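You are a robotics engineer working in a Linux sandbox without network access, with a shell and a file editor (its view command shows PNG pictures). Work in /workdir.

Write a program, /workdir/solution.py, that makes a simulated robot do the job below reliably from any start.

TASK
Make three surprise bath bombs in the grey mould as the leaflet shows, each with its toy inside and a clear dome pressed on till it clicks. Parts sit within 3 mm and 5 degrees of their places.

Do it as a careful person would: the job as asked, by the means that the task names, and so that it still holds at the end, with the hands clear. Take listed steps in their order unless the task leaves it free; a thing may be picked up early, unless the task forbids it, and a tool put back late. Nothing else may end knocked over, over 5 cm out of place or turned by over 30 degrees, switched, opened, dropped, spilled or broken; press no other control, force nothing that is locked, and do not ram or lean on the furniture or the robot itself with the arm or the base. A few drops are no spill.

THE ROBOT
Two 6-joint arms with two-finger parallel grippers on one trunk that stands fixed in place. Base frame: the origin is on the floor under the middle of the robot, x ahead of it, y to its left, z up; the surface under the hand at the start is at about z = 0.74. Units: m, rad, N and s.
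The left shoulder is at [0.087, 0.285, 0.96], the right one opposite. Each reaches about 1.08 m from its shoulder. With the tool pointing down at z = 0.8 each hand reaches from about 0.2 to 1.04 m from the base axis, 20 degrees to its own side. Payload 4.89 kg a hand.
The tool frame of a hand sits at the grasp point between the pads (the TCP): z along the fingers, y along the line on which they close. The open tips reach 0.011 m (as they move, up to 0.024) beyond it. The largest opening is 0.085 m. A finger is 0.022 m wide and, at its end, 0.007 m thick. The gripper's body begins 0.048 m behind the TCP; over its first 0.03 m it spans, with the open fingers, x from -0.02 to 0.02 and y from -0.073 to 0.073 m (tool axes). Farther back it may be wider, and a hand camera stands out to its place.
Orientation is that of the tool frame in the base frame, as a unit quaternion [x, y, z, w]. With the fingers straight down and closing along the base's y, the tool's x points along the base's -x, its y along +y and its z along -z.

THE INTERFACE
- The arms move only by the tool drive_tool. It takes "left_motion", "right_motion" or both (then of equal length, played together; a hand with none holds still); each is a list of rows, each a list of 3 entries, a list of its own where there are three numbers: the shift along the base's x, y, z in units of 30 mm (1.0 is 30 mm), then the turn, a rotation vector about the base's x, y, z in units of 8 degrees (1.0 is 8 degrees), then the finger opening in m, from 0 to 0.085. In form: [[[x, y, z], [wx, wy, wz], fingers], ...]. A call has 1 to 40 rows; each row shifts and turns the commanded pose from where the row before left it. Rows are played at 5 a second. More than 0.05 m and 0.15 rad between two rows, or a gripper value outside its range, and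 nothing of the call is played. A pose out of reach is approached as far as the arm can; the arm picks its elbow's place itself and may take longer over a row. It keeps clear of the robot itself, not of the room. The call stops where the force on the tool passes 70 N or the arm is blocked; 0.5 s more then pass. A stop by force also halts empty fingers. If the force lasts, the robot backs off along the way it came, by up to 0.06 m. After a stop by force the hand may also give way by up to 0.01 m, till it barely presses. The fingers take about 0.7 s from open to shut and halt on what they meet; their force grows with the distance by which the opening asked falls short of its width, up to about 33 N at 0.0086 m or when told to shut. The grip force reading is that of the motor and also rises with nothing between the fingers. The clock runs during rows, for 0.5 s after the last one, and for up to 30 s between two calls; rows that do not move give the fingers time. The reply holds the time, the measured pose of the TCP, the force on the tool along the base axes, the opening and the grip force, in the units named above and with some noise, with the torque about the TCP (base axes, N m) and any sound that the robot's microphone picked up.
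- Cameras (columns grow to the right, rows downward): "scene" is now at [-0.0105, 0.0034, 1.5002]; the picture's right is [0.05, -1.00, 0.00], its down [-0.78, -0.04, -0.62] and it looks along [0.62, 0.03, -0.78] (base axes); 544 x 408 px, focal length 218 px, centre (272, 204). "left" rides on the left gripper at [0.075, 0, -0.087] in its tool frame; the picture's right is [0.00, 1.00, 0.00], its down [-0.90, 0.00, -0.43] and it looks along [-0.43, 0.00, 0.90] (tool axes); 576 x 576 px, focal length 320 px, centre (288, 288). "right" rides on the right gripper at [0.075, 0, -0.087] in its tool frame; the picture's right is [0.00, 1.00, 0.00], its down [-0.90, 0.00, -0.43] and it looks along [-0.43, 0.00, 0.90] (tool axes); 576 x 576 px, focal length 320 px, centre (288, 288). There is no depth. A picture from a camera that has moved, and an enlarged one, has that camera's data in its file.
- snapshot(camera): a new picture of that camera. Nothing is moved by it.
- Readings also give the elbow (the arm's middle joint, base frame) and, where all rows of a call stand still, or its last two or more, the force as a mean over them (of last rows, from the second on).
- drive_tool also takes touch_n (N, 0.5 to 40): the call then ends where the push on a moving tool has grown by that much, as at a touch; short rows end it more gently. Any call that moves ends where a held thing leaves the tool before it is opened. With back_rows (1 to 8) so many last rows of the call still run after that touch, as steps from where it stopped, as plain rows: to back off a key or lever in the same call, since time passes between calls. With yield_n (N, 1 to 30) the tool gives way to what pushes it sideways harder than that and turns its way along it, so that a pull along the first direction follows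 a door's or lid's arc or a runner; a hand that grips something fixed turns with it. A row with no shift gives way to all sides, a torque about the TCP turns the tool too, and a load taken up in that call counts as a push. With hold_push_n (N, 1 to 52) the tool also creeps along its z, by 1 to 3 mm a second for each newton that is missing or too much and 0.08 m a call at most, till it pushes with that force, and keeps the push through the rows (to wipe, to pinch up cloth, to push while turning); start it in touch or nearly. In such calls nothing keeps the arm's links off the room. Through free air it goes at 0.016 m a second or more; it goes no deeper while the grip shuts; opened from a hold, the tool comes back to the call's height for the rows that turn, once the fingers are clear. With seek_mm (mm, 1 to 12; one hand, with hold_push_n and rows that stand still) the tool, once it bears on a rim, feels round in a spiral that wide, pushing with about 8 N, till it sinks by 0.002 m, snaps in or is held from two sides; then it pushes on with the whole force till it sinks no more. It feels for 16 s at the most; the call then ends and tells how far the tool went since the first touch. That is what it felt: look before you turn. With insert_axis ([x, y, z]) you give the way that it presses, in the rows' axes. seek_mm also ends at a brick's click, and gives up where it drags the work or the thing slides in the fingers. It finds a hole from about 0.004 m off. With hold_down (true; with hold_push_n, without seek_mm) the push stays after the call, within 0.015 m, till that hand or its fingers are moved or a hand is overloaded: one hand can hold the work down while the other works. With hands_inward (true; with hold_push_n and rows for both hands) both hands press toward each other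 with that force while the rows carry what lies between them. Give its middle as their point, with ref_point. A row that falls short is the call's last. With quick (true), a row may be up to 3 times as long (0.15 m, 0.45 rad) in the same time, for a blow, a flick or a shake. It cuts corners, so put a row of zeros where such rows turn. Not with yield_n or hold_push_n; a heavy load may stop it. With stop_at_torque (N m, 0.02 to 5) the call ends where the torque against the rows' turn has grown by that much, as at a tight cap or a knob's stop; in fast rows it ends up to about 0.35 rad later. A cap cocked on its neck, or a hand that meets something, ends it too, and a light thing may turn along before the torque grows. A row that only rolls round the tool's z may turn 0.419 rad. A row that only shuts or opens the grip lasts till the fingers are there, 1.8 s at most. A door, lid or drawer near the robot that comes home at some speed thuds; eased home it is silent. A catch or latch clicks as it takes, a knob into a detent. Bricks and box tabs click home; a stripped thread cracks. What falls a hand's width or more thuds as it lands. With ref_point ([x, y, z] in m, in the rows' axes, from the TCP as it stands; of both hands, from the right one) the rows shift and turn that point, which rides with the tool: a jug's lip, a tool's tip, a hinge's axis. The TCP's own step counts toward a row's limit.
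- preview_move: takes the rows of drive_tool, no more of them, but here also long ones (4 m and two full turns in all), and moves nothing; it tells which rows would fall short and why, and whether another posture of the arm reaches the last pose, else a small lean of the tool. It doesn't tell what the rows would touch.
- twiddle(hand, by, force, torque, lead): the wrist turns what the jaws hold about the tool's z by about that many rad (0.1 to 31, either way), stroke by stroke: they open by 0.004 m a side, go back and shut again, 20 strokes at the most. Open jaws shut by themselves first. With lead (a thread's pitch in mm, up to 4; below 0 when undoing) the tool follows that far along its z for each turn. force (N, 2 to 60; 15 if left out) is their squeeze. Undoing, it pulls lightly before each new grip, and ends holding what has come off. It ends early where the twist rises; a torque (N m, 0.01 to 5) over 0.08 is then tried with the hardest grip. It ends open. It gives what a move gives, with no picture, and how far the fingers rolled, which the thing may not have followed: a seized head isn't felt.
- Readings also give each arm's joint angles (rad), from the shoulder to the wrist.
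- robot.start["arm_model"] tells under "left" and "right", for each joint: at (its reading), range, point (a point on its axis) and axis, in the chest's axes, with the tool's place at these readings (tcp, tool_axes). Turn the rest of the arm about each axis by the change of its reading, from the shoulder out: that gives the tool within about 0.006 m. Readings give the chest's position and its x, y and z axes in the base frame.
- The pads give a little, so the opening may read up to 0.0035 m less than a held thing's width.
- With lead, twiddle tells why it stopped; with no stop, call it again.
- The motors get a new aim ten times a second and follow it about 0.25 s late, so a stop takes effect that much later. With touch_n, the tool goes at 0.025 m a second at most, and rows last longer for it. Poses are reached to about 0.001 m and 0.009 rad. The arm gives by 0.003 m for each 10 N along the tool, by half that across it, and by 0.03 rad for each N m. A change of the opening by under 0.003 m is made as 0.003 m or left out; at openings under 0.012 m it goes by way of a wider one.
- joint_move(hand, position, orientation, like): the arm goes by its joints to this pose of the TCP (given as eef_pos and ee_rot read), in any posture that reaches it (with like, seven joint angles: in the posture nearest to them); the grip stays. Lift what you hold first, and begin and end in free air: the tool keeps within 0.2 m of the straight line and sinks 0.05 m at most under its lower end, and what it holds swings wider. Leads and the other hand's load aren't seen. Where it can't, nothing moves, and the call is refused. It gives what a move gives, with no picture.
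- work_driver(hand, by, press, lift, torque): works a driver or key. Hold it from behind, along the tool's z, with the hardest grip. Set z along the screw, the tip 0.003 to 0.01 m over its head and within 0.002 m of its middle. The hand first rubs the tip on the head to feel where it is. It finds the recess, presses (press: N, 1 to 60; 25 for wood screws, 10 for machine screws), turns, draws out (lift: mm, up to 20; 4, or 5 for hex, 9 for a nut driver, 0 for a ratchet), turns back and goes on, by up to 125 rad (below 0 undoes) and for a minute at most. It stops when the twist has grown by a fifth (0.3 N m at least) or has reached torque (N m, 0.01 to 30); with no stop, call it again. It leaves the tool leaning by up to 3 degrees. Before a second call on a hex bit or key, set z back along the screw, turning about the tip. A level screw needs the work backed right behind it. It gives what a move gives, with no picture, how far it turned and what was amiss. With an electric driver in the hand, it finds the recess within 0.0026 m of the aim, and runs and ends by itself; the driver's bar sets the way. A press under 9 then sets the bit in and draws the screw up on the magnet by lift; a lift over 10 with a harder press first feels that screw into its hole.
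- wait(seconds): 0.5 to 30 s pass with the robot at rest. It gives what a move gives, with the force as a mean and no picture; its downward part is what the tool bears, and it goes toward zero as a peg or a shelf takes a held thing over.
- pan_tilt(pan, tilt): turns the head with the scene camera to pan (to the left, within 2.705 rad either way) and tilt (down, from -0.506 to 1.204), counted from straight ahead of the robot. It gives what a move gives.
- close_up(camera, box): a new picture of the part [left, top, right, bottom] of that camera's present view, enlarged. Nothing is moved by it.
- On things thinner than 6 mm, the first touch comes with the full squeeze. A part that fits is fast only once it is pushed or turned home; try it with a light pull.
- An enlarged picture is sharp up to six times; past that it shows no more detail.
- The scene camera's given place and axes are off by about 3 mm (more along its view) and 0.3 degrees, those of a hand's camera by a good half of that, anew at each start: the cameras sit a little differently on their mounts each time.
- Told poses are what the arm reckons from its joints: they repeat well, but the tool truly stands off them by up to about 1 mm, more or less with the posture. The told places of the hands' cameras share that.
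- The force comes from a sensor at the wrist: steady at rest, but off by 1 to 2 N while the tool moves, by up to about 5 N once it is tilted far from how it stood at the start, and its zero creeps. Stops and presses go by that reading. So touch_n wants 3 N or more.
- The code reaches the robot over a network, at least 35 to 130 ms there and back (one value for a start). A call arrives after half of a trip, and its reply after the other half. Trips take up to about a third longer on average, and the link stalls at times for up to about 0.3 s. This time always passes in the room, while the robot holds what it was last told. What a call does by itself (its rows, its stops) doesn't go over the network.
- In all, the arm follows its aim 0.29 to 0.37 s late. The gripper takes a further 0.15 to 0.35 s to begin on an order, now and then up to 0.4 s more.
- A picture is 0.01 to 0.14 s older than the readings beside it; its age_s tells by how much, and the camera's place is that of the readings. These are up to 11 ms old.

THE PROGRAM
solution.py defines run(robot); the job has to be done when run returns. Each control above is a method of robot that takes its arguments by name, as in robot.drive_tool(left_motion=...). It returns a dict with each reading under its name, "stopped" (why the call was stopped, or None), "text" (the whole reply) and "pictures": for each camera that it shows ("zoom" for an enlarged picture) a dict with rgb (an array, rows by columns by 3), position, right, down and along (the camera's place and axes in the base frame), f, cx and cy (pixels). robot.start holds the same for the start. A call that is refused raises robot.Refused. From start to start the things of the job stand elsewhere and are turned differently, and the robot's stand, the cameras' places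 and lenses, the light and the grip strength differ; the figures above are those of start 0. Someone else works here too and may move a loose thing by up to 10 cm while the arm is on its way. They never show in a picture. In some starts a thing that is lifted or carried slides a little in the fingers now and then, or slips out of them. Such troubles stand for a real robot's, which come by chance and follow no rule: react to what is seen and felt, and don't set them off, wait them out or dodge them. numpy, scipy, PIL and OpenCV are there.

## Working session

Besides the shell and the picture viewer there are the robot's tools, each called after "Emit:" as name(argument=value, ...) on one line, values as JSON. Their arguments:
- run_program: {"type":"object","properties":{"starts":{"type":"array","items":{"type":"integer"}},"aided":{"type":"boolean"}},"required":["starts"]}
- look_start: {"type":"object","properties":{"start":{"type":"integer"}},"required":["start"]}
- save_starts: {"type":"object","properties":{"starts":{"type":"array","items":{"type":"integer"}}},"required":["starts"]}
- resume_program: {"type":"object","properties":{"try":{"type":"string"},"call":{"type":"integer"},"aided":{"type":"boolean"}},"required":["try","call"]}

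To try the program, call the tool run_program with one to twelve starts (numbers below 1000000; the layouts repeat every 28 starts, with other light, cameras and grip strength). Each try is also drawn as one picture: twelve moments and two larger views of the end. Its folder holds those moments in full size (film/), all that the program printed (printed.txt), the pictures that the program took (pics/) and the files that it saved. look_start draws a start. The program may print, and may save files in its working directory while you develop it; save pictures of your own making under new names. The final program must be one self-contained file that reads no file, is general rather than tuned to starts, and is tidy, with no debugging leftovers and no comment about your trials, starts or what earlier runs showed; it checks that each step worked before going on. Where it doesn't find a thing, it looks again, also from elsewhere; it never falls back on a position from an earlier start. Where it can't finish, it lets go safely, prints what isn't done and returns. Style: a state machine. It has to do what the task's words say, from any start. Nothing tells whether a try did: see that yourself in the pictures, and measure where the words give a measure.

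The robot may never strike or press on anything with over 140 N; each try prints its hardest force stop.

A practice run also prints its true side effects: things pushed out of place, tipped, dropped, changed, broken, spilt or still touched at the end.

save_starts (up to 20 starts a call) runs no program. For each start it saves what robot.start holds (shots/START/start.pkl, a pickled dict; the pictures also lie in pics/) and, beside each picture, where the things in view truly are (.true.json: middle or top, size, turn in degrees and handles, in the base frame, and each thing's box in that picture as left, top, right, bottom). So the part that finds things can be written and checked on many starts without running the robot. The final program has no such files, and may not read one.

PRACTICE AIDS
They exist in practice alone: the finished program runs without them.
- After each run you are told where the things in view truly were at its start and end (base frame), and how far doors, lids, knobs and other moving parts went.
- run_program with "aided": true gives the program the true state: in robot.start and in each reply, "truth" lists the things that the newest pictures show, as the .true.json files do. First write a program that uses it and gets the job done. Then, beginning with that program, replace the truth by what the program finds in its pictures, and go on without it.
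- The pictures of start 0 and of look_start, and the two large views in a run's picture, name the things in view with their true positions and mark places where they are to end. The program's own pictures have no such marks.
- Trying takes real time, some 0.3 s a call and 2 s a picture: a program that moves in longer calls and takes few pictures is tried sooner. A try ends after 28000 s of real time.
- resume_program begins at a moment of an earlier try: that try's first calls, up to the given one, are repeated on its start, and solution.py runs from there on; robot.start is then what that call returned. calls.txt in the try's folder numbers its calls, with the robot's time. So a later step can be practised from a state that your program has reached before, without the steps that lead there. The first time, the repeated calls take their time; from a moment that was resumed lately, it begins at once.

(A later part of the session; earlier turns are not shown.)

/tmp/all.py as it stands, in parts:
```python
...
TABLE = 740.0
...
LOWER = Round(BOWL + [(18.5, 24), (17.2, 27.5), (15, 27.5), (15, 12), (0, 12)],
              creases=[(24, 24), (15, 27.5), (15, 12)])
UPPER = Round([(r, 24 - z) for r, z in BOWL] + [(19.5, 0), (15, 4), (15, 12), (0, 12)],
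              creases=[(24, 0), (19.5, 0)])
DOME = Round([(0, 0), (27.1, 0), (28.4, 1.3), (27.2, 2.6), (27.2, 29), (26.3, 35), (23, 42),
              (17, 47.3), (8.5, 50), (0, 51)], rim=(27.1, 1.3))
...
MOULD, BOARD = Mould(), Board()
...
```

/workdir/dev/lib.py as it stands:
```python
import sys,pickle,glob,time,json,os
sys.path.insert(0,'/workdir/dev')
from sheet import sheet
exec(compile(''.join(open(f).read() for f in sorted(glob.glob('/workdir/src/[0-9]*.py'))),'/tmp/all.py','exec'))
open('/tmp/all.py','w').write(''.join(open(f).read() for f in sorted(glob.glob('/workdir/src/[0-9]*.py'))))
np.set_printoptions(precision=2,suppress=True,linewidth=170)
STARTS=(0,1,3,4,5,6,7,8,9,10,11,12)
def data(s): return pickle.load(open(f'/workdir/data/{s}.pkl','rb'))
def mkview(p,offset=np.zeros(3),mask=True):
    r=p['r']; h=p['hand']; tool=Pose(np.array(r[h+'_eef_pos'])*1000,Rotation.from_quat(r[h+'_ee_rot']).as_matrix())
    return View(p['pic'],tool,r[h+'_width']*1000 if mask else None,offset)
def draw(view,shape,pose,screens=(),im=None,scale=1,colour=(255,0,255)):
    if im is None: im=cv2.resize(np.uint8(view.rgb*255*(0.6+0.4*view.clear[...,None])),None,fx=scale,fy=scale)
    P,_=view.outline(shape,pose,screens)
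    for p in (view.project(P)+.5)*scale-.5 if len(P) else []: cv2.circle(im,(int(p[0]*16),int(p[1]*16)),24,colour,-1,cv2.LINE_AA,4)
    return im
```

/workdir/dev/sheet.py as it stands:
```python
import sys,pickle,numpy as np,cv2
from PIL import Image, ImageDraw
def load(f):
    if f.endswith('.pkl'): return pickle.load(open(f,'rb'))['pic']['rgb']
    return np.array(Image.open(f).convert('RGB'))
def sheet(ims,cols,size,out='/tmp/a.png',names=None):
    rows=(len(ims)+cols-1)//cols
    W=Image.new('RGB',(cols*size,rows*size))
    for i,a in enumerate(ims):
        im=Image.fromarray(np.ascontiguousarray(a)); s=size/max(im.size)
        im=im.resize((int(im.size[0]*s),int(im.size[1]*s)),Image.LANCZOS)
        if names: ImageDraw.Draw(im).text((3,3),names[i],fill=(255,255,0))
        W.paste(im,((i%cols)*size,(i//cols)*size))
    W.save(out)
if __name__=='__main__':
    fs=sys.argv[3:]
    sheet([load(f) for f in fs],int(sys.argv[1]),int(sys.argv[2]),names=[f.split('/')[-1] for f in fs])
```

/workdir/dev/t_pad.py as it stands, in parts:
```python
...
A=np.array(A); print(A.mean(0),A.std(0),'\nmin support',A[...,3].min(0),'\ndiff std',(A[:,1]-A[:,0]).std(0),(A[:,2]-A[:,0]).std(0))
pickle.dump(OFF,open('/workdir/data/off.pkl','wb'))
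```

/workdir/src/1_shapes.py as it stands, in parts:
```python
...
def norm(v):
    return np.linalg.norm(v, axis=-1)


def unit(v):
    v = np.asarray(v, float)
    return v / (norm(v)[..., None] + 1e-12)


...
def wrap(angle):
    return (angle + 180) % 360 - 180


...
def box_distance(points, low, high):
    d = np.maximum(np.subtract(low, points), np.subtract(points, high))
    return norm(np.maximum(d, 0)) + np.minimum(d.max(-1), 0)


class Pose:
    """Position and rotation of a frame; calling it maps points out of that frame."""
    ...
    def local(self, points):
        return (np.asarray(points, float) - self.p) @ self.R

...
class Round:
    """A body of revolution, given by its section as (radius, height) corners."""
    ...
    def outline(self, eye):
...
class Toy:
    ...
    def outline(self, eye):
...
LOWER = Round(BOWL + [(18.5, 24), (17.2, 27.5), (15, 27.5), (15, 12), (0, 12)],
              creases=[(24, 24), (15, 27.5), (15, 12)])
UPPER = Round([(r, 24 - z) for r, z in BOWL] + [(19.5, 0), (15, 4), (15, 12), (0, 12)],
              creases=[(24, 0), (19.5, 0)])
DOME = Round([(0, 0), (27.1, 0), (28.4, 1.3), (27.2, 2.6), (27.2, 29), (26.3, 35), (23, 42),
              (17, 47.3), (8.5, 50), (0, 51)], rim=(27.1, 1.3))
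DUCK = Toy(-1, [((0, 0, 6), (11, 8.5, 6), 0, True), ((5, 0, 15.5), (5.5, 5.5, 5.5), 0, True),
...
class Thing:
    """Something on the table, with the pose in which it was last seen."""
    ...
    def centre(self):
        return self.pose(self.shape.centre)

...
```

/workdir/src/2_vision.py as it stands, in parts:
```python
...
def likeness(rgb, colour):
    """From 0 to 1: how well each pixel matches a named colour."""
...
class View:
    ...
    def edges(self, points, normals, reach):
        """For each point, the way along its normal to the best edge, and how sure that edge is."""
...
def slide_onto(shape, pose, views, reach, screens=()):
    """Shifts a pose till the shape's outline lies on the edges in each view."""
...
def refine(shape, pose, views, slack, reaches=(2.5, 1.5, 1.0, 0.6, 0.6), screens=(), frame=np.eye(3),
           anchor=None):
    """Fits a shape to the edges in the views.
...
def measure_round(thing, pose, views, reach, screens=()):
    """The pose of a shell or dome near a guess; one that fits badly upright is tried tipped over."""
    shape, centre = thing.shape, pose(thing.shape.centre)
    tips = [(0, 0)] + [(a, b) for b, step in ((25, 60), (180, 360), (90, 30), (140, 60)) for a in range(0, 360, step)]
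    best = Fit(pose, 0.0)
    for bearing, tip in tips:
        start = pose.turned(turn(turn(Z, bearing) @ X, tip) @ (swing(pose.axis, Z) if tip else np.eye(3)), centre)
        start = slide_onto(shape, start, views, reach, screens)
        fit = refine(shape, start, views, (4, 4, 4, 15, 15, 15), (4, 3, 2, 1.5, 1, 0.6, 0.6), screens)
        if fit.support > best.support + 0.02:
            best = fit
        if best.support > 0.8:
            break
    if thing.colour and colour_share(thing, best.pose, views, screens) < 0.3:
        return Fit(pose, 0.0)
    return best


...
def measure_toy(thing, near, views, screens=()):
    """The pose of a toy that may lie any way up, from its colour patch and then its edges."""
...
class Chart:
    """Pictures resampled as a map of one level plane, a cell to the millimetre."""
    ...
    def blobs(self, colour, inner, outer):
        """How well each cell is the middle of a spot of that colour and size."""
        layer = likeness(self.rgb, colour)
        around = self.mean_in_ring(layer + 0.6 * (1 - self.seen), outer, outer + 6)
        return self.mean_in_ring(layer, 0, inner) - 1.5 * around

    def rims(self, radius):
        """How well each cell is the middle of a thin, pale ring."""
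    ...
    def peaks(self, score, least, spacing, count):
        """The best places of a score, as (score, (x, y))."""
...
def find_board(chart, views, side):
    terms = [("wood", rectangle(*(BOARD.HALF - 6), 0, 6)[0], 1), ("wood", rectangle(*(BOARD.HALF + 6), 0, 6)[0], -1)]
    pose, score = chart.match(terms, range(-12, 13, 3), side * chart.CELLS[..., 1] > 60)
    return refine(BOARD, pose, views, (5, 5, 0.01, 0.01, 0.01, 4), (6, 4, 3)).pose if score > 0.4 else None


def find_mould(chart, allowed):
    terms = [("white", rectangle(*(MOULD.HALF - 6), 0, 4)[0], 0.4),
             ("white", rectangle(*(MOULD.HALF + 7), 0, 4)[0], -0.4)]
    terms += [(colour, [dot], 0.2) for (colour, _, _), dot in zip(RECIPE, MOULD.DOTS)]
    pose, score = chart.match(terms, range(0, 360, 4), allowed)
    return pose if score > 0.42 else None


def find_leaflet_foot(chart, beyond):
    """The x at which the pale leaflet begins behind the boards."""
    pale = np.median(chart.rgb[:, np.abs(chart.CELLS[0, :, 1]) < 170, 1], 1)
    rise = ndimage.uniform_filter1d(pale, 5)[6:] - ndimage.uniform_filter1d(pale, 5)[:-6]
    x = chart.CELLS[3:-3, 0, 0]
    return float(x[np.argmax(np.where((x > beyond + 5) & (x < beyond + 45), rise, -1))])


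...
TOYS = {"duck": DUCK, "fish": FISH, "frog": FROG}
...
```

View /tmp/a.png

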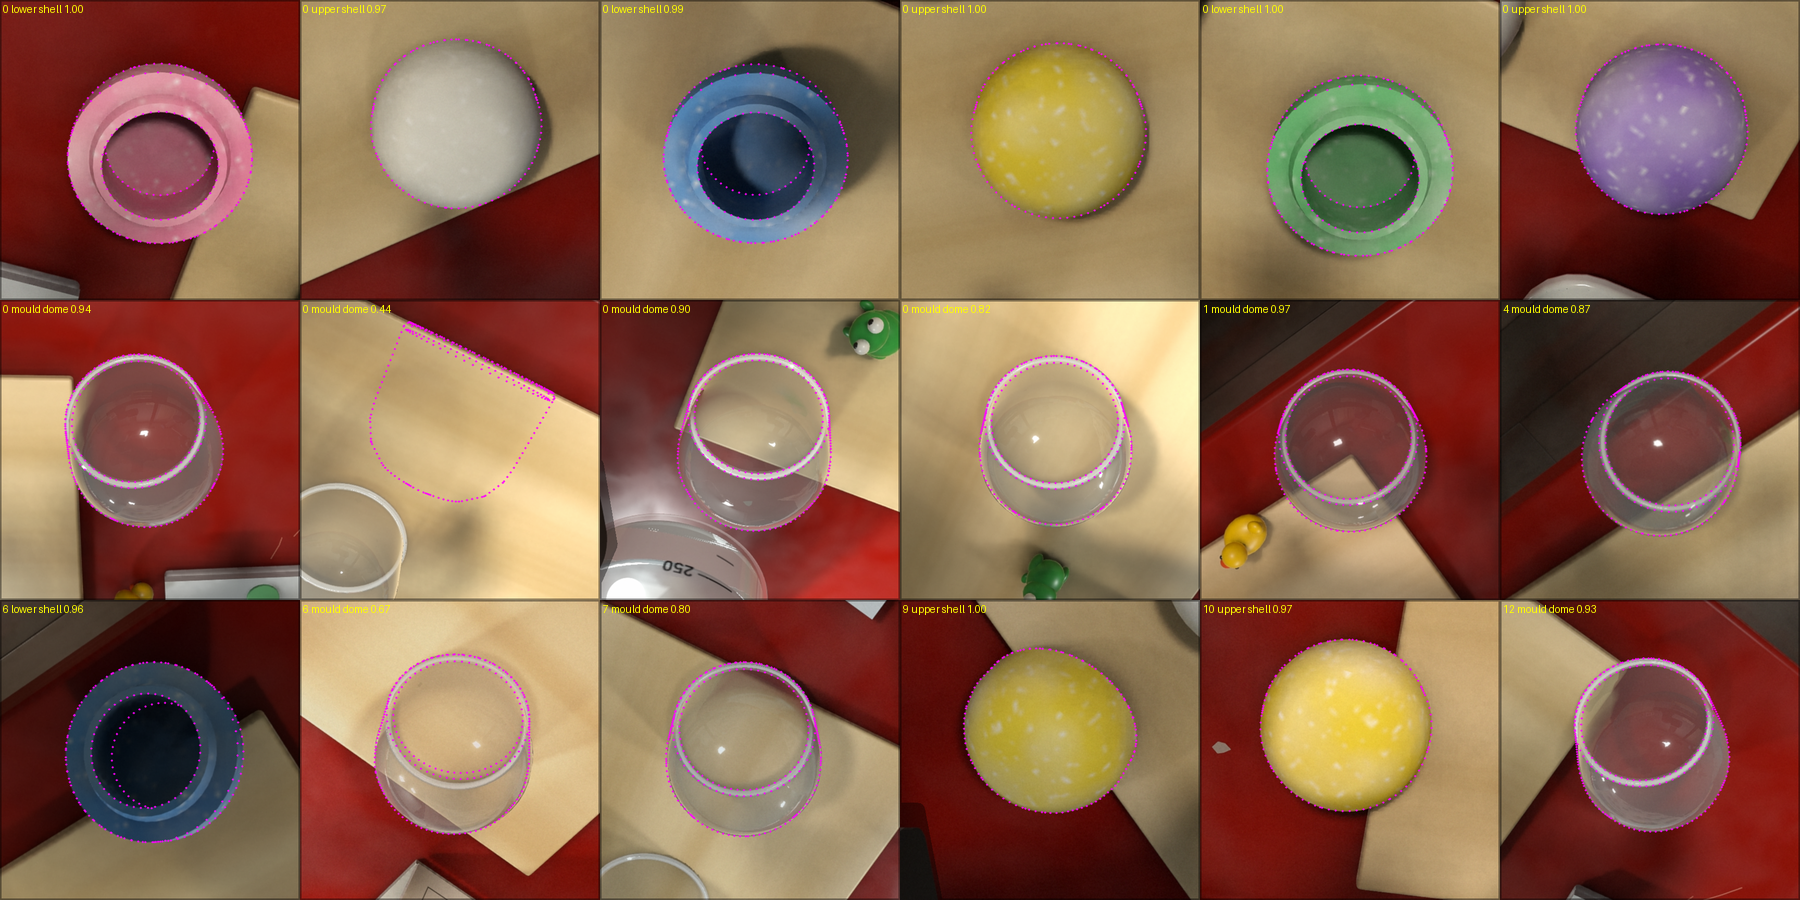

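```bash
cd /workdir; cat > dev/t_dome.py <<'E'
from lib import *
OFF=pickle.load(open('/workdir/data/off.pkl','rb'))
def study(sh,key,rim):
  R=[]
  for s in STARTS:
    D=data(s)
    for p in D['pics']:
        t=p['thing']
        if p['tag']=='close' and key in t['name'] and t['tilt']<1:
            v=mkview(p,OFF[s,p['hand']]); c=np.array(t['centre'])*1000
            z=747.5 if c[2]-sh.centre[2]>744 else 740
            a=Pose((c[0],c[1],z+.5)); pose=slide_onto(sh,a,[v],5); pose=Pose(v.eye+(pose.p-v.eye)*(a.p[2]-v.eye[2])/(pose.p[2]-v.eye[2]))
            f=refine(sh,pose,[v],(4,4,.01,.01,.01,.01),(1.5,1,1,1))
            if f.support<.4: continue
            P,N=v.outline(sh,f.pose); o,su=v.edges(P,N,1.0); L=f.pose.local(P); sg=np.sign((N[:,:2]*L[:,:2]).sum(1))
            R.append(np.c_[norm(L[:,:2]),L[:,2],o*sg,su,(L[:,:2]@unit((v.eye-f.pose.p)[:2]))/norm(L[:,:2])])
  R=np.concatenate(R); R=R[R[:,3]>.5]; import collections; G=collections.defaultdict(list)
  for r in R: G[(round(r[1]/3)*3,round(r[0]/2)*2,int(np.sign(r[4]) if abs(r[4])>.5 else 0))].append(r[2])
  print(key,' '.join('z%d r%d %s: %.2f (%d);'%(*k[:2],'FSN'[k[2]+1],np.median(G[k]),len(G[k])) for k in sorted(G) if len(G[k])>40))
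study(DOME,'dome',1); study(LOWER,'lower',0); study(UPPER,'upper',0)
print([t['size'] for t in data(0)['things']])
E
cd dev; python3 t_dome.py
```

```text
dome z0 r26 F: 0.55 (618); z0 r26 S: 0.27 (611); z0 r26 N: 0.11 (159); z0 r28 S: 0.21 (604); z0 r28 N: 0.17 (1589); z3 r26 N: 0.10 (391); z3 r28 F: 0.32 (632); z3 r28 S: 0.02 (380); z6 r28 S: 0.19 (100); z9 r28 S: 0.18 (92); z12 r28 S: 0.01 (100); z15 r28 S: -0.07 (92); z18 r28 S: -0.20 (100); z21 r28 S: -0.15 (91); z24 r28 S: -0.05 (100); z27 r28 S: 0.00 (92); z30 r28 S: 0.03 (267); z33 r26 S: -0.01 (98); z36 r26 F: 0.14 (234); z36 r26 S: 0.11 (486); z39 r24 F: 0.20 (90); z42 r22 F: 0.20 (637); z42 r24 F: 0.22 (58);
lower z12 r14 F: 0.13 (267); z12 r14 S: -0.04 (160); z12 r16 F: 0.12 (290); z12 r16 S: -0.06 (134); z12 r22 N: -0.03 (288); z12 r24 N: 0.02 (55); z15 r24 S: -0.07 (179); z15 r24 N: 0.01 (669); z18 r24 S: -0.04 (106); z21 r24 S: 0.01 (104); z24 r24 F: -0.02 (1459); z24 r24 S: 0.01 (1340); z24 r24 N: 0.03 (560); z27 r14 F: -0.12 (267); z27 r14 S: -0.11 (261); z27 r14 N: -0.11 (245); z27 r16 F: -0.13 (293); z27 r16 S: -0.12 (299); z27 r16 N: -0.10 (315);
upper z0 r24 S: -0.01 (387); z0 r24 N: -0.01 (1397); z3 r24 S: -0.00 (106); z6 r24 S: -0.01 (98); z9 r24 S: -0.03 (605); z12 r22 F: -0.03 (346); z12 r22 S: -0.10 (172); z12 r24 S: -0.05 (54); z15 r20 F: 0.07 (49); z15 r22 F: -0.03 (478);Traceback (most recent call last):
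  File "/workdir/dev/t_dome.py", line 21, in <module>
    print([t['size'] for t in data(0)['things']])
           ~^^^^^^^^
KeyError: 'size'
```

```bash
cd /workdir; python3 - <<'E'
s=open('src/1_shapes.py').read()
s=s.replace('''DOME = Round([(0, 0), (27.1, 0), (28.4, 1.3), (27.2, 2.6), (27.2, 29), (26.3, 35), (23, 42),
              (17, 47.3), (8.5, 50), (0, 51)], rim=(27.1, 1.3))''','''DOME = Round([(0, 0), (27.4, 0), (28.7, 1.3), (27.2, 2.6), (27.2, 29), (26.5, 35), (23.2, 42),
              (17.2, 47.4), (8.5, 50), (0, 51)], rim=(27.4, 1.3))''')
s=s.replace("creases=[(24, 24), (15, 27.5), (15, 12)]","creases=[(24, 24), (14.9, 27.5), (14.9, 12)]")
open('src/1_shapes.py','w').write(s)
s=open('src/2_vision.py').read()
s=s.replace('''        fit = refine(shape, start, views, (4, 4, 4, 15, 15, 15), (4, 3, 2, 1.5, 1, 0.6, 0.6), screens)
        if fit.support > best.support + 0.02:
            best = fit
        if best.support > 0.8:
            break
''','''        for reaches in ((1.5, 1.5, 1, 0.6, 0.6), (4, 3, 2, 1.5, 1, 0.6, 0.6)):
            fit = refine(shape, start, views, (4, 4, 4, 15, 15, 15), reaches, screens)
            if fit.support > best.support + 0.01:
                best = fit
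        if best.support > 0.8:
            break
''')
open('src/2_vision.py','w').write(s)
E
cat > dev/t_toy.py <<'E'
from lib import *
OFF=pickle.load(open('/workdir/data/off.pkl','rb')); rng=np.random.default_rng(0); ims=[]; names=[]
for s in STARTS:
    D=data(s); P=D['pics']; out=[]
    for i,p in enumerate(P):
        t=p['thing']
        if p['tag']=='close2':
            nm=t['name'][-4:]; sh=TOYS[nm]; vs=[mkview(q,OFF[s,p['hand']]) for q in(P[i-1],p)]; c=np.array(t['centre'])*1000; t0=time.time()
            f=measure_toy(Thing(nm,sh,nm),c+rng.normal(0,2,3),vs)
            e=f.pose(Z*10.5)-c
            out.append('%s %4.1f %4.1f %4.1f t%3d/%3d y%4d/%4d s%.2f %.1fs'%(nm,*e,f.pose.tilt,t['tilt'],np.degrees(np.arctan2(f.pose.R[1,0],f.pose.R[0,0])),t['yaw'],f.support,time.time()-t0))
            if f.support<0.7 or t['tilt']>5 or s==0: ims+=[draw(v,sh,f.pose) for v in vs]; names+=['%d %s %.2f'%(s,t['name'],f.support)]*2
    print('%2d'%s,' | '.join(out))
sheet(ims[:24],6,300,names=names)
E
cd dev; python3 t_round.py | grep mould; time python3 t_toy.py
```

```text
 0 mould   0.2 -0.3  2.5 t 8/ 8 s0.93 | -10.4 -7.6  1.7 t80/ 0 s0.45 |   0.2 -1.0  2.5 t 0/ 0 s0.90 |   0.2  1.3  0.7 t 1/ 0 s0.91
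 1 mould  -0.2  0.7  3.5 t 8/ 9 s0.93 |  -0.7  0.3  2.6 t 0/ 0 s0.84 |  -0.2  0.5  2.1 t 0/ 0 s0.93
 3 mould  -0.9  0.0  1.0 t 0/ 0 s0.87 |  -1.0  0.9  1.0 t 0/ 0 s0.87 |  -1.4  1.7  1.1 t 0/ 0 s0.84
 4 mould  -0.8  0.0  1.5 t12/13 s0.87 |  -0.2 -0.5  1.0 t 0/ 0 s0.91 |  -0.6 -0.6  0.6 t 0/ 0 s0.90
 5 mould  -0.7  0.4  2.0 t 0/ 0 s0.87 |  -0.6  0.6  2.1 t 0/ 0 s0.89 |  -0.7  0.2  2.3 t 0/ 0 s0.90
 6 mould   0.1 -0.8  2.7 t 0/ 0 s0.89 |  -0.2 -0.2  2.7 t 0/ 0 s0.89 |  -0.8 -0.3  2.6 t 0/ 0 s0.92
 7 mould  -1.2 -0.2  1.7 t 1/ 0 s0.87 |  -2.0  0.1  1.2 t 0/ 0 s0.89 |  -1.8  0.0  1.9 t 0/ 0 s0.91
 8 mould  -0.2  1.0  1.6 t 0/ 0 s0.87 |  -0.7  0.1  1.2 t 0/ 0 s0.84 |  -0.7  0.1  1.1 t 0/ 0 s0.90
 9 mould  -0.6 -0.4  1.7 t 0/ 0 s0.91 |  -0.8  0.2  2.0 t 0/ 0 s0.93 |  -1.0  0.2  1.7 t 0/ 0 s0.93
10 mould  -2.0 -0.9  1.5 t 0/ 0 s0.89 |  -1.6  0.2  1.9 t 0/ 0 s0.92 |  -1.6  0.5  1.5 t 0/ 0 s0.94
11 mould  -0.3 -0.6  1.5 t 0/ 0 s0.89 |  -1.3  0.4  1.5 t 0/ 0 s0.89 |  -0.8  1.2  0.7 t 0/ 0 s0.84
12 mould  -0.3 -0.1  3.1 t 9/ 9 s0.93 |  -0.6  1.1  1.6 t 0/ 0 s0.94 |  -0.8 -0.3  1.8 t 0/ 0 s0.93
 0 duck  0.7  0.2 -0.3 t123/123 y -79/ -80 s0.96 0.8s | fish  1.5 -0.0 -0.8 t  0/  0 y -15/ -16 s0.95 1.1s | frog  1.1 -0.9 -1.0 t  0/  0 y -95/ -95 s0.98 1.2s
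 1 duck  0.5 -0.0 -0.3 t  0/  0 y -74/ -75 s0.99 0.2s | fish  0.5  0.1 -0.8 t  0/  0 y 127/ 127 s0.96 0.2s | frog  0.5 -0.5 -0.2 t  0/  0 y 104/ 104 s0.99 0.3s
 3 duck  0.1  0.6 -2.2 t  0/  0 y  26/  27 s1.00 0.2s | fish -0.0  1.1 -0.1 t 93/ 92 y 144/ 144 s0.98 0.2s | frog -0.1  0.7 -0.8 t  0/  0 y 112/ 113 s0.97 0.3s
 4 duck  0.2  0.8 -1.3 t  0/  0 y-116/-117 s0.96 0.2s | fish -0.9 -1.2 -2.5 t  0/  0 y  -2/  -2 s0.95 0.3s | frog  0.1 -0.2 -1.4 t  0/  0 y 115/ 116 s0.97 0.3s
 5 duck  1.0  0.8 -0.8 t  0/  0 y 163/ 164 s0.99 0.2s | fish  0.7  0.6 -1.0 t  0/  0 y   4/   4 s0.95 0.2s | frog  1.4 -0.5 -0.9 t  0/  0 y -75/ -75 s0.99 0.3s
 6 duck -0.1 -0.0  0.3 t 90/ 90 y 176/  90 s1.00 0.2s | fish  0.7 -0.6 -0.2 t  0/  0 y   4/   4 s0.96 0.3s | frog  0.9 -0.5  1.3 t 91/ 92 y 101/ 102 s0.97 0.3s
 7 duck -0.7 -0.6 -1.1 t  0/  0 y 133/ 134 s0.98 0.3s | fish -1.2 -0.4 -0.6 t  0/  0 y   9/  10 s0.94 0.3s | frog -0.7 -0.2 -0.5 t  0/  0 y 114/ 114 s0.98 0.3s
 8 duck  0.4 -0.6  0.1 t  0/  0 y  68/  69 s0.99 0.3s | fish  0.6  0.2 -1.7 t  0/  0 y 137/ 138 s0.97 0.3s | frog  0.8 -0.5  0.6 t  0/  0 y -98/ -99 s0.97 0.4s
 9 duck  0.1 -0.0  0.4 t  0/  0 y  -2/  -2 s0.99 0.3s | fish  0.4 -0.2 -1.1 t  0/  0 y 130/ 130 s0.95 0.3s | frog -0.0 -0.2  0.7 t  0/  0 y -43/ -44 s0.97 0.3s
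10 duck -1.2 -0.3 -1.1 t  0/  0 y 138/ 139 s0.99 0.3s | fish -0.8  0.3 -1.0 t  0/  0 y  71/  73 s0.98 0.3s | frog -1.2 -0.1 -0.9 t  0/  0 y-167/-166 s0.99 0.3s
11 duck  0.4 -0.6 -2.2 t  0/  0 y -56/ -57 s0.99 0.3s | fish  0.8  0.4 -0.1 t  0/  0 y -69/ -69 s0.98 0.3s | frog -0.6  0.2  0.9 t  0/  0 y-174/-175 s0.97 0.3s
12 duck  0.6 -0.2 -0.4 t  0/  0 y -20/ -21 s1.00 0.2s | fish  0.4 -0.2  0.8 t 93/ 92 y  95/  95 s0.98 0.2s | frog  0.2  0.7 -0.3 t  0/  0 y 109/ 109 s1.00 0.2s
real	0m13.854s
user	0m18.036s
sys	0m0.866s
```

View /tmp/a.png

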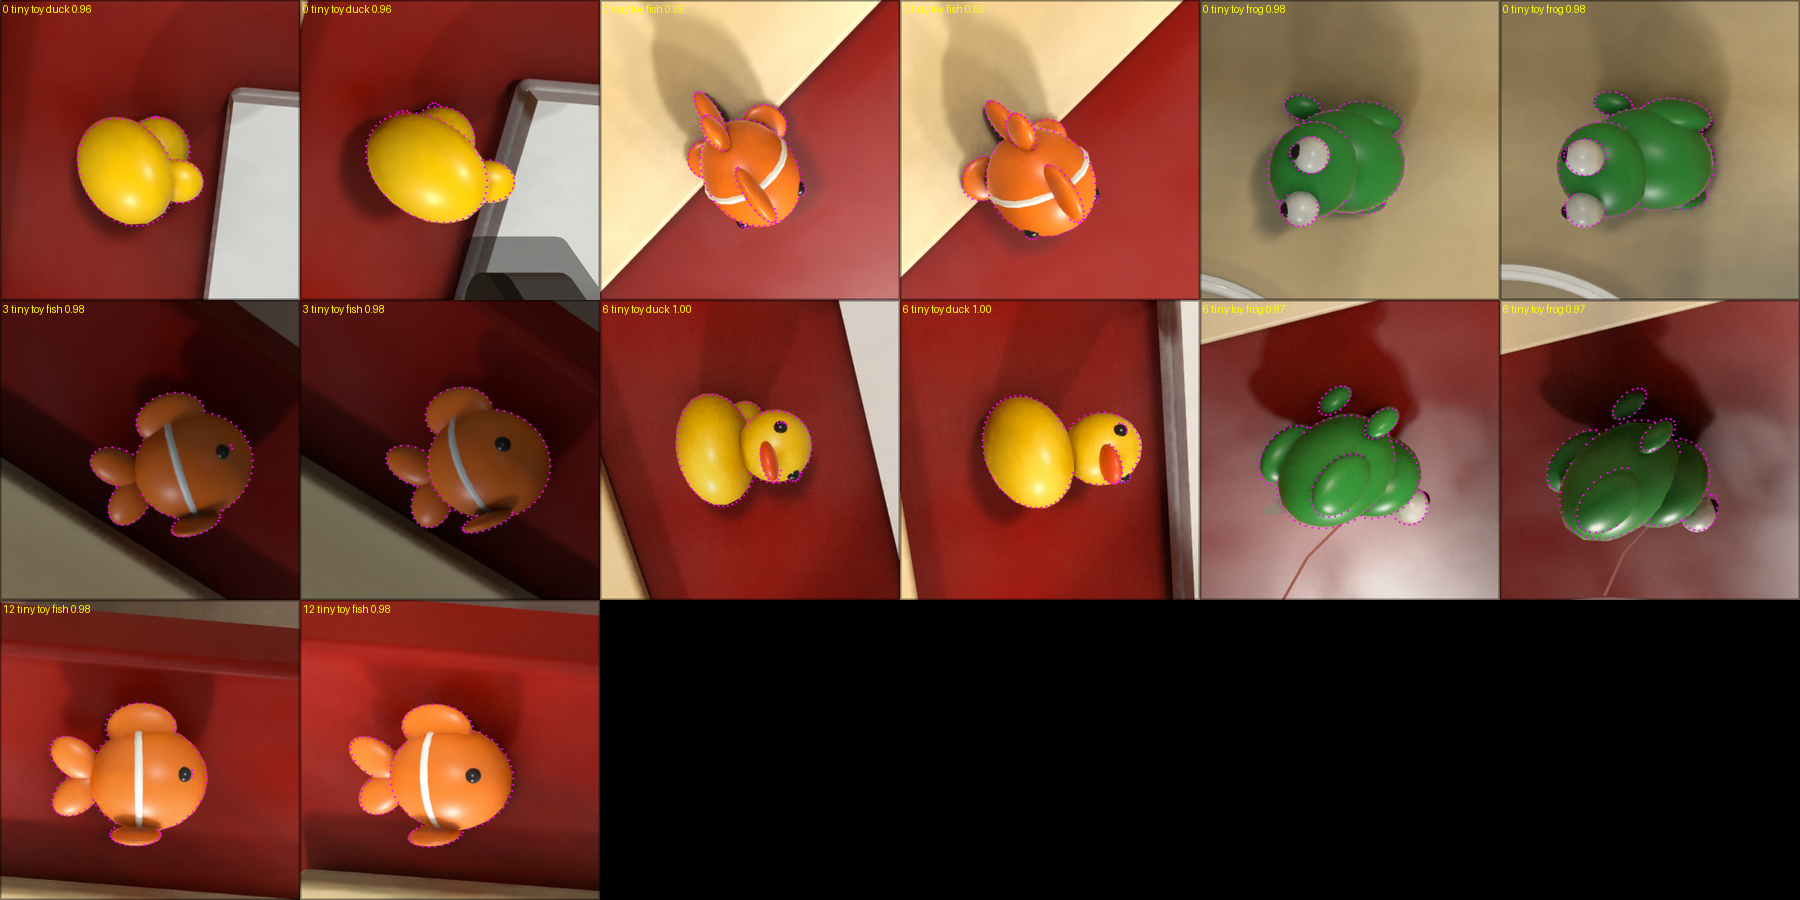

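```bash
cd /workdir; cat > dev/t_chart.py <<'E'
from lib import *
for s in STARTS:
    D=data(s); vs=[mkview(p) for p in D['pics'] if p['tag']=='survey']; t0=time.time()
    T=lambda n:[t for t in D['things'] if n in t['name']]
    ch=Chart(vs,TABLE+9); B=[find_board(ch,vs,sd) for sd in(1,-1)]
    eb=[min((b.p[:2]-np.array(t['centre'][:2])*1000 for t in T('board')),key=norm) for b in B]
    foot=find_leaflet_foot(Chart(vs,TABLE),max(b.p[0] for b in B)+100)
    m=find_mould(ch,ch.CELLS[...,0]<foot); tm=T('mould')[0] if 'cup' in T('mould')[0]['name'] else T('three')[0]
    Xc=T('tare')[0]['centre'][0]*1000-147 if T('tare') else 0
    print(s,'boards',*eb,'foot-X %.0f'%(foot-Xc),'mould',m.p[:2]-np.array(tm['centre'][:2])*1000,'%.0f'%wrap(m.yaw-tm['yaw']),'%.1fs'%(time.time()-t0))
    out=[]; ok=(ch.CELLS[...,0]<foot+25)&(box_distance(m.local(np.insert(ch.CELLS,2,TABLE,-1))[...,:2],-MOULD.HALF,MOULD.HALF)>8)
    def rep(c,score,key,n=1):
        pk=ch.peaks(score*ok,0,30,n+1); out.append(c+' '+','.join('%.2f(%d)'%(sc,min(norm(p-np.array(t['centre'][:2])*1000) for t in T(key))) for sc,p in pk))
    ch=Chart(vs,TABLE+22)
    for c in('pink','blue','green'): rep(c,ch.blobs(c,20,30),'lower')
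    for c in('white','yellow','purple'): rep(c,ch.blobs(c,20,30),'upper')
    ch=Chart(vs,TABLE+15)
    for c in TOYS: rep(c,ch.blobs(c,6,15),c)
    ch=Chart(vs,TABLE+7); t0=time.time(); rep('dome',ch.rims(27.4),'mould dome',3)
    print('    ',' '.join(out),'%.1f'%(time.time()-t0))
E
cd dev; time python3 t_chart.py
```

```text
0 boards [-1.54  1.76] [ 0.21 -0.65] foot-X 118 mould [0. 3.] 2 3.7s
     pink 0.95(4),0.05(63) blue 0.99(6),0.10(142) green 0.97(4),0.18(512) white 0.97(3),0.50(154) yellow 0.93(5),0.15(386) purple 0.95(3),0.14(419) duck 1.00(4),0.42(369) fish 0.94(0),0.33(328) frog 0.99(2),0.70(577) dome 1.00(2),0.98(1),0.97(5),0.49(701) 0.7
1 boards [-1.47 -1.22] [1.66 1.03] foot-X 119 mould [-2. -1.] 1 2.3s
     pink 0.99(4),0.06(207) blue 1.00(7),0.07(287) green 0.99(3),0.13(624) white 0.98(4),0.33(99) yellow 0.91(5),0.27(323) purple 0.99(0),0.02(173) duck 1.00(2),0.31(443) fish 0.80(4),0.44(504) frog 1.00(2),0.74(616) dome 0.99(3),0.98(3),0.94(5),0.42(165) 0.5
3 boards [-2.1   3.61] [-2.52 -0.12] foot-X 117 mould [-2. -1.] -2 2.1s
     pink 0.98(4),0.08(113) blue 1.00(3),0.09(202) green 1.00(5),0.16(620) white 1.00(7),0.51(521) yellow 0.48(2),0.20(353) purple 1.00(5),0.31(394) duck 0.90(1),0.06(599) fish 0.73(10),0.17(219) frog 0.66(703),0.52(5) dome 0.95(1),0.95(1),0.93(2),0.40(212) 0.5
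4 boards [-0.45 -1.25] [-3.27  2.96] foot-X 117 mould [0. 1.] 1 2.1s
     pink 0.99(1),0.02(360) blue 1.00(3),0.06(187) green 0.98(5),0.16(427) white 1.00(8),0.46(803) yellow 0.90(7),0.08(353) purple 0.99(1),0.12(385) duck 0.96(7),0.43(407) fish 0.91(4),0.56(187) frog 1.00(1),0.42(516) dome 1.00(5),0.95(2),0.89(2),0.41(239) 0.6
5 boards [-1.08 -0.19] [-0.05 -2.2 ] foot-X 119 mould [ 2. -3.] -1 2.3s
     pink 0.98(4),0.10(134) blue 1.00(4),0.11(174) green 0.98(6),0.18(611) white 1.00(1),0.43(425) yellow 0.90(7),0.16(388) purple 0.94(1),0.02(252) duck 1.00(5),0.11(479) fish 0.79(2),0.41(228) frog 0.99(1),0.34(703) dome 0.99(2),0.98(2),0.95(2),0.39(767) 0.5
6 boards [ 0.81 -0.25] [-0.72 -0.74] foot-X 119 mould [2. 0.] 2 2.2s
     pink 0.95(6),0.07(74) blue 0.99(1),0.09(142) green 1.00(5),0.15(534) white 0.97(1),0.49(795) yellow 0.86(2),0.17(294) purple 0.91(1),0.08(237) duck 0.99(4),0.12(322) fish 0.79(3),0.41(281) frog 1.00(5),0.67(536) dome 0.99(1),0.95(2),0.94(2),0.53(313) 0.6
7 boards [-0.22  2.76] [-3.37  1.55] foot-X 116 mould [-1.  5.] -2 2.1s
     pink 0.97(6),0.04(323) blue 1.00(6),0.03(261) green 0.98(7),0.15(439) white 1.00(5),0.43(495) yellow 0.90(12),0.17(350) purple 0.98(4),0.19(389) duck 1.00(3),0.41(548) fish 0.79(4),0.29(635) frog 1.00(2),0.53(508) dome 1.00(2),0.98(1),0.95(1),0.51(181) 0.5
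8 boards [0.12 0.03] [ 4.04 -0.08] foot-X 117 mould [1. 1.] 2 2.3s
     pink 0.96(3),0.04(125) blue 1.00(6),0.09(202) green 0.98(5),0.15(400) white 1.00(2),0.34(103) yellow 0.87(5),0.20(358) purple 0.99(3),0.15(397) duck 1.00(3),0.14(640) fish 0.82(5),0.35(124) frog 0.71(7),0.68(475) dome 1.00(4),1.00(5),0.99(4),0.55(248) 0.5
9 boards [-0.17 -1.82] [0.83 0.69] foot-X 118 mould [1. 1.] -1 2.2s
     pink 0.92(9),0.04(169) blue 1.00(5),0.02(200) green 0.93(7),0.17(365) white 1.00(4),0.46(361) yellow 0.88(7),0.21(306) purple 0.99(2),0.24(347) duck 0.98(4),0.33(507) fish 0.95(4),0.26(229) frog 1.00(6),0.73(415) dome 1.00(2),0.98(2),0.94(2),0.59(217) 0.5
10 boards [ 0.11 -3.08] [-5.29 -0.1 ] foot-X 118 mould [-1.  0.] -2 2.3s
     pink 0.96(3),0.03(16) blue 0.97(4),0.00(383) green 0.98(5),0.12(552) white 0.84(4),0.41(737) yellow 0.93(2),0.34(296) purple 0.95(1),0.02(156) duck 1.00(6),0.70(489) fish 0.84(6),0.32(140) frog 0.99(1),0.73(602) dome 1.00(5),0.92(4),0.90(4),0.53(680) 0.6
11 boards [ 0.   -1.39] [0.16 1.93] foot-X 119 mould [0. 0.] -1 2.9s
     pink 0.90(7),0.10(137) blue 1.00(2),0.12(214) green 0.98(2),0.14(344) white 1.00(5),0.64(792) yellow 0.70(8),0.12(36) purple 0.98(1),0.14(375) duck 0.98(2),0.20(591) fish 0.87(8),0.44(291) frog 0.78(4),0.56(411) dome 0.99(2),0.99(2),0.91(3),0.49(263) 0.5
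12 boards [0.54 0.28] [0.25 2.64] foot-X 121 mould [4. 3.] -0 2.2s
     pink 0.89(5),0.10(111) blue 0.89(6),0.12(194) green 0.98(3),0.17(423) white 1.00(1),0.52(777) yellow 0.55(11),0.19(370) purple 0.87(3),0.07(410) duck 0.27(6),0.08(619) fish 0.85(10),0.51(796) frog 0.82(3),0.72(522) dome 1.00(3),1.00(2),0.99(2),0.44(227) 0.5
real	0m53.403s
user	0m56.758s
sys	0m2.617s
```

```bash
cd /workdir; cat > dev/t_x.py <<'E'
from lib import *
ims=[]
for s,c,key in((3,'yellow',(665,154)),(12,'yellow',(734,123)),(12,'duck',(768,-491)),(3,'frog',(711,-441)),(11,'yellow',(694,182)),(8,'frog',(455,-121))):
    D=data(s); vs=[mkview(p) for p in D['pics'] if p['tag']=='survey']; ch=Chart(vs,TABLE+18); i,j=np.array(key)-ch.LOW
    a=ch.rgb[i-40:i+40,j-40:j+40]; l=likeness(a,c); ims.append(np.uint8(np.vstack([a,np.repeat(l[...,None],3,-1)])*255)); print(s,c,cv2.cvtColor(a[35:45,35:45].copy(),cv2.COLOR_RGB2HSV).mean((0,1)))
cv2.imwrite('/tmp/a.png',cv2.resize(np.hstack(ims),None,fx=3,fy=3)[...,::-1])
E
cd dev; python3 t_x.py
```

```text
3 yellow [51.4   0.49  0.77]
12 yellow [53.83  0.39  0.96]
12 duck [0. 0. 0.]
3 frog [123.6    0.29   0.48]
11 yellow [52.52  0.47  0.89]
8 frog [64.24  0.48  0.55]
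```

View /tmp/a.png

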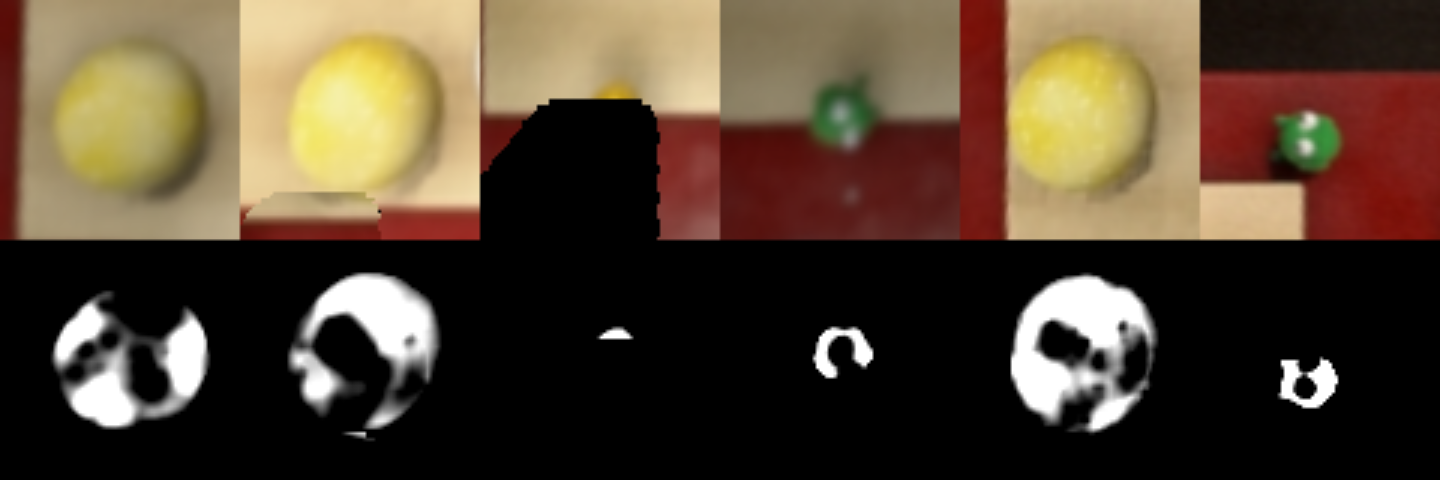

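```bash
cd /workdir; python3 - <<'E'
import pickle,numpy as np
r=pickle.load(open('shots/0/start.pkl','rb'))
print([k for k in r])
for h in('left','right'):
    m=r['arm_model'][h]
    print(h,type(m), m if not isinstance(m,dict) else {k:(v if k!='joints' else '') for k,v in m.items()})
    for j in m['joints']: print('  ',j)
for s in(0,3,7,9):
  r=pickle.load(open(f'shots/{s}/start.pkl','rb')); print(r['chest position'],r['chest axes'][0],r['arm_model']['right']['joints'][0]['point'],list(r['pictures']))
E
grep -n "snap" runs/006_start7/printed.txt | head -3 | cut -c1-400
```

```text
['stopped', 'text', 'time_s', 'left_eef_pos', 'left_ee_rot', 'left_contact_force', 'left_ft_torque', 'left_width', 'left_grasp_force', 'left_joint angles', 'left_elbow', 'right_eef_pos', 'right_ee_rot', 'right_contact_force', 'right_ft_torque', 'right_width', 'right_grasp_force', 'right_joint angles', 'right_elbow', 'chest position', 'chest axes', 'head pan, tilt', 'pictures', 'arm_model']
left <class 'dict'> {'at': [-0.19548, -0.01955, 0.0, 1.97275, 1.95285, 1.57045, -0.1953], 'range': [[-2.96706, 2.96706], [-1.65806, 1.95477], [0.0, 0.0], [0.03491, 2.86234], [-1.15192, 4.76475], [-2.96706, 2.96706], [-3.05433, 3.05433]], 'point': [[0.06, 0.42, 0.0], [0.0868, 0.2846, 0.0], [0.0868, 0.2846, 0.0], [0.0532, 0.4115, 0.4249], [0.41, 0.4822, 0.2786], [0.4347, 0.3576, 0.2786], [0.5327, 0.377, 0.1786]], 'axis': [[0.0, 0.0, -1.0], [-0.1943, 0.9809, 0.0], [0.0, 0.0, 0.0], [-0.1943, 0.9809, 0.0], [0.1943, -0.9809, 0.0], [0.9809, 0.1943, -0.0003], [0.0002, 0.0003, 1.0]], 'slides': [False, False, False, False, False, False, False], 'tcp': [0.5327, 0.377, 0.0366], 'tool_axes': [[-1.0, -0.0002, 0.0002], [-0.0002, 1.0, -0.0003], [-0.0002, -0.0003, -1.0]]}
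16:push t 251.4 pos [0.6674, -0.0524, 0.7828] F [-6.8, -3.6, 20.4] T [-0.05, 0.14, -0.01] w 0.0556 gf 34.6 ['heard: snap']Traceback (most recent call last):
  File "<stdin>", line 7, in <module>
KeyError: 'joints'
```

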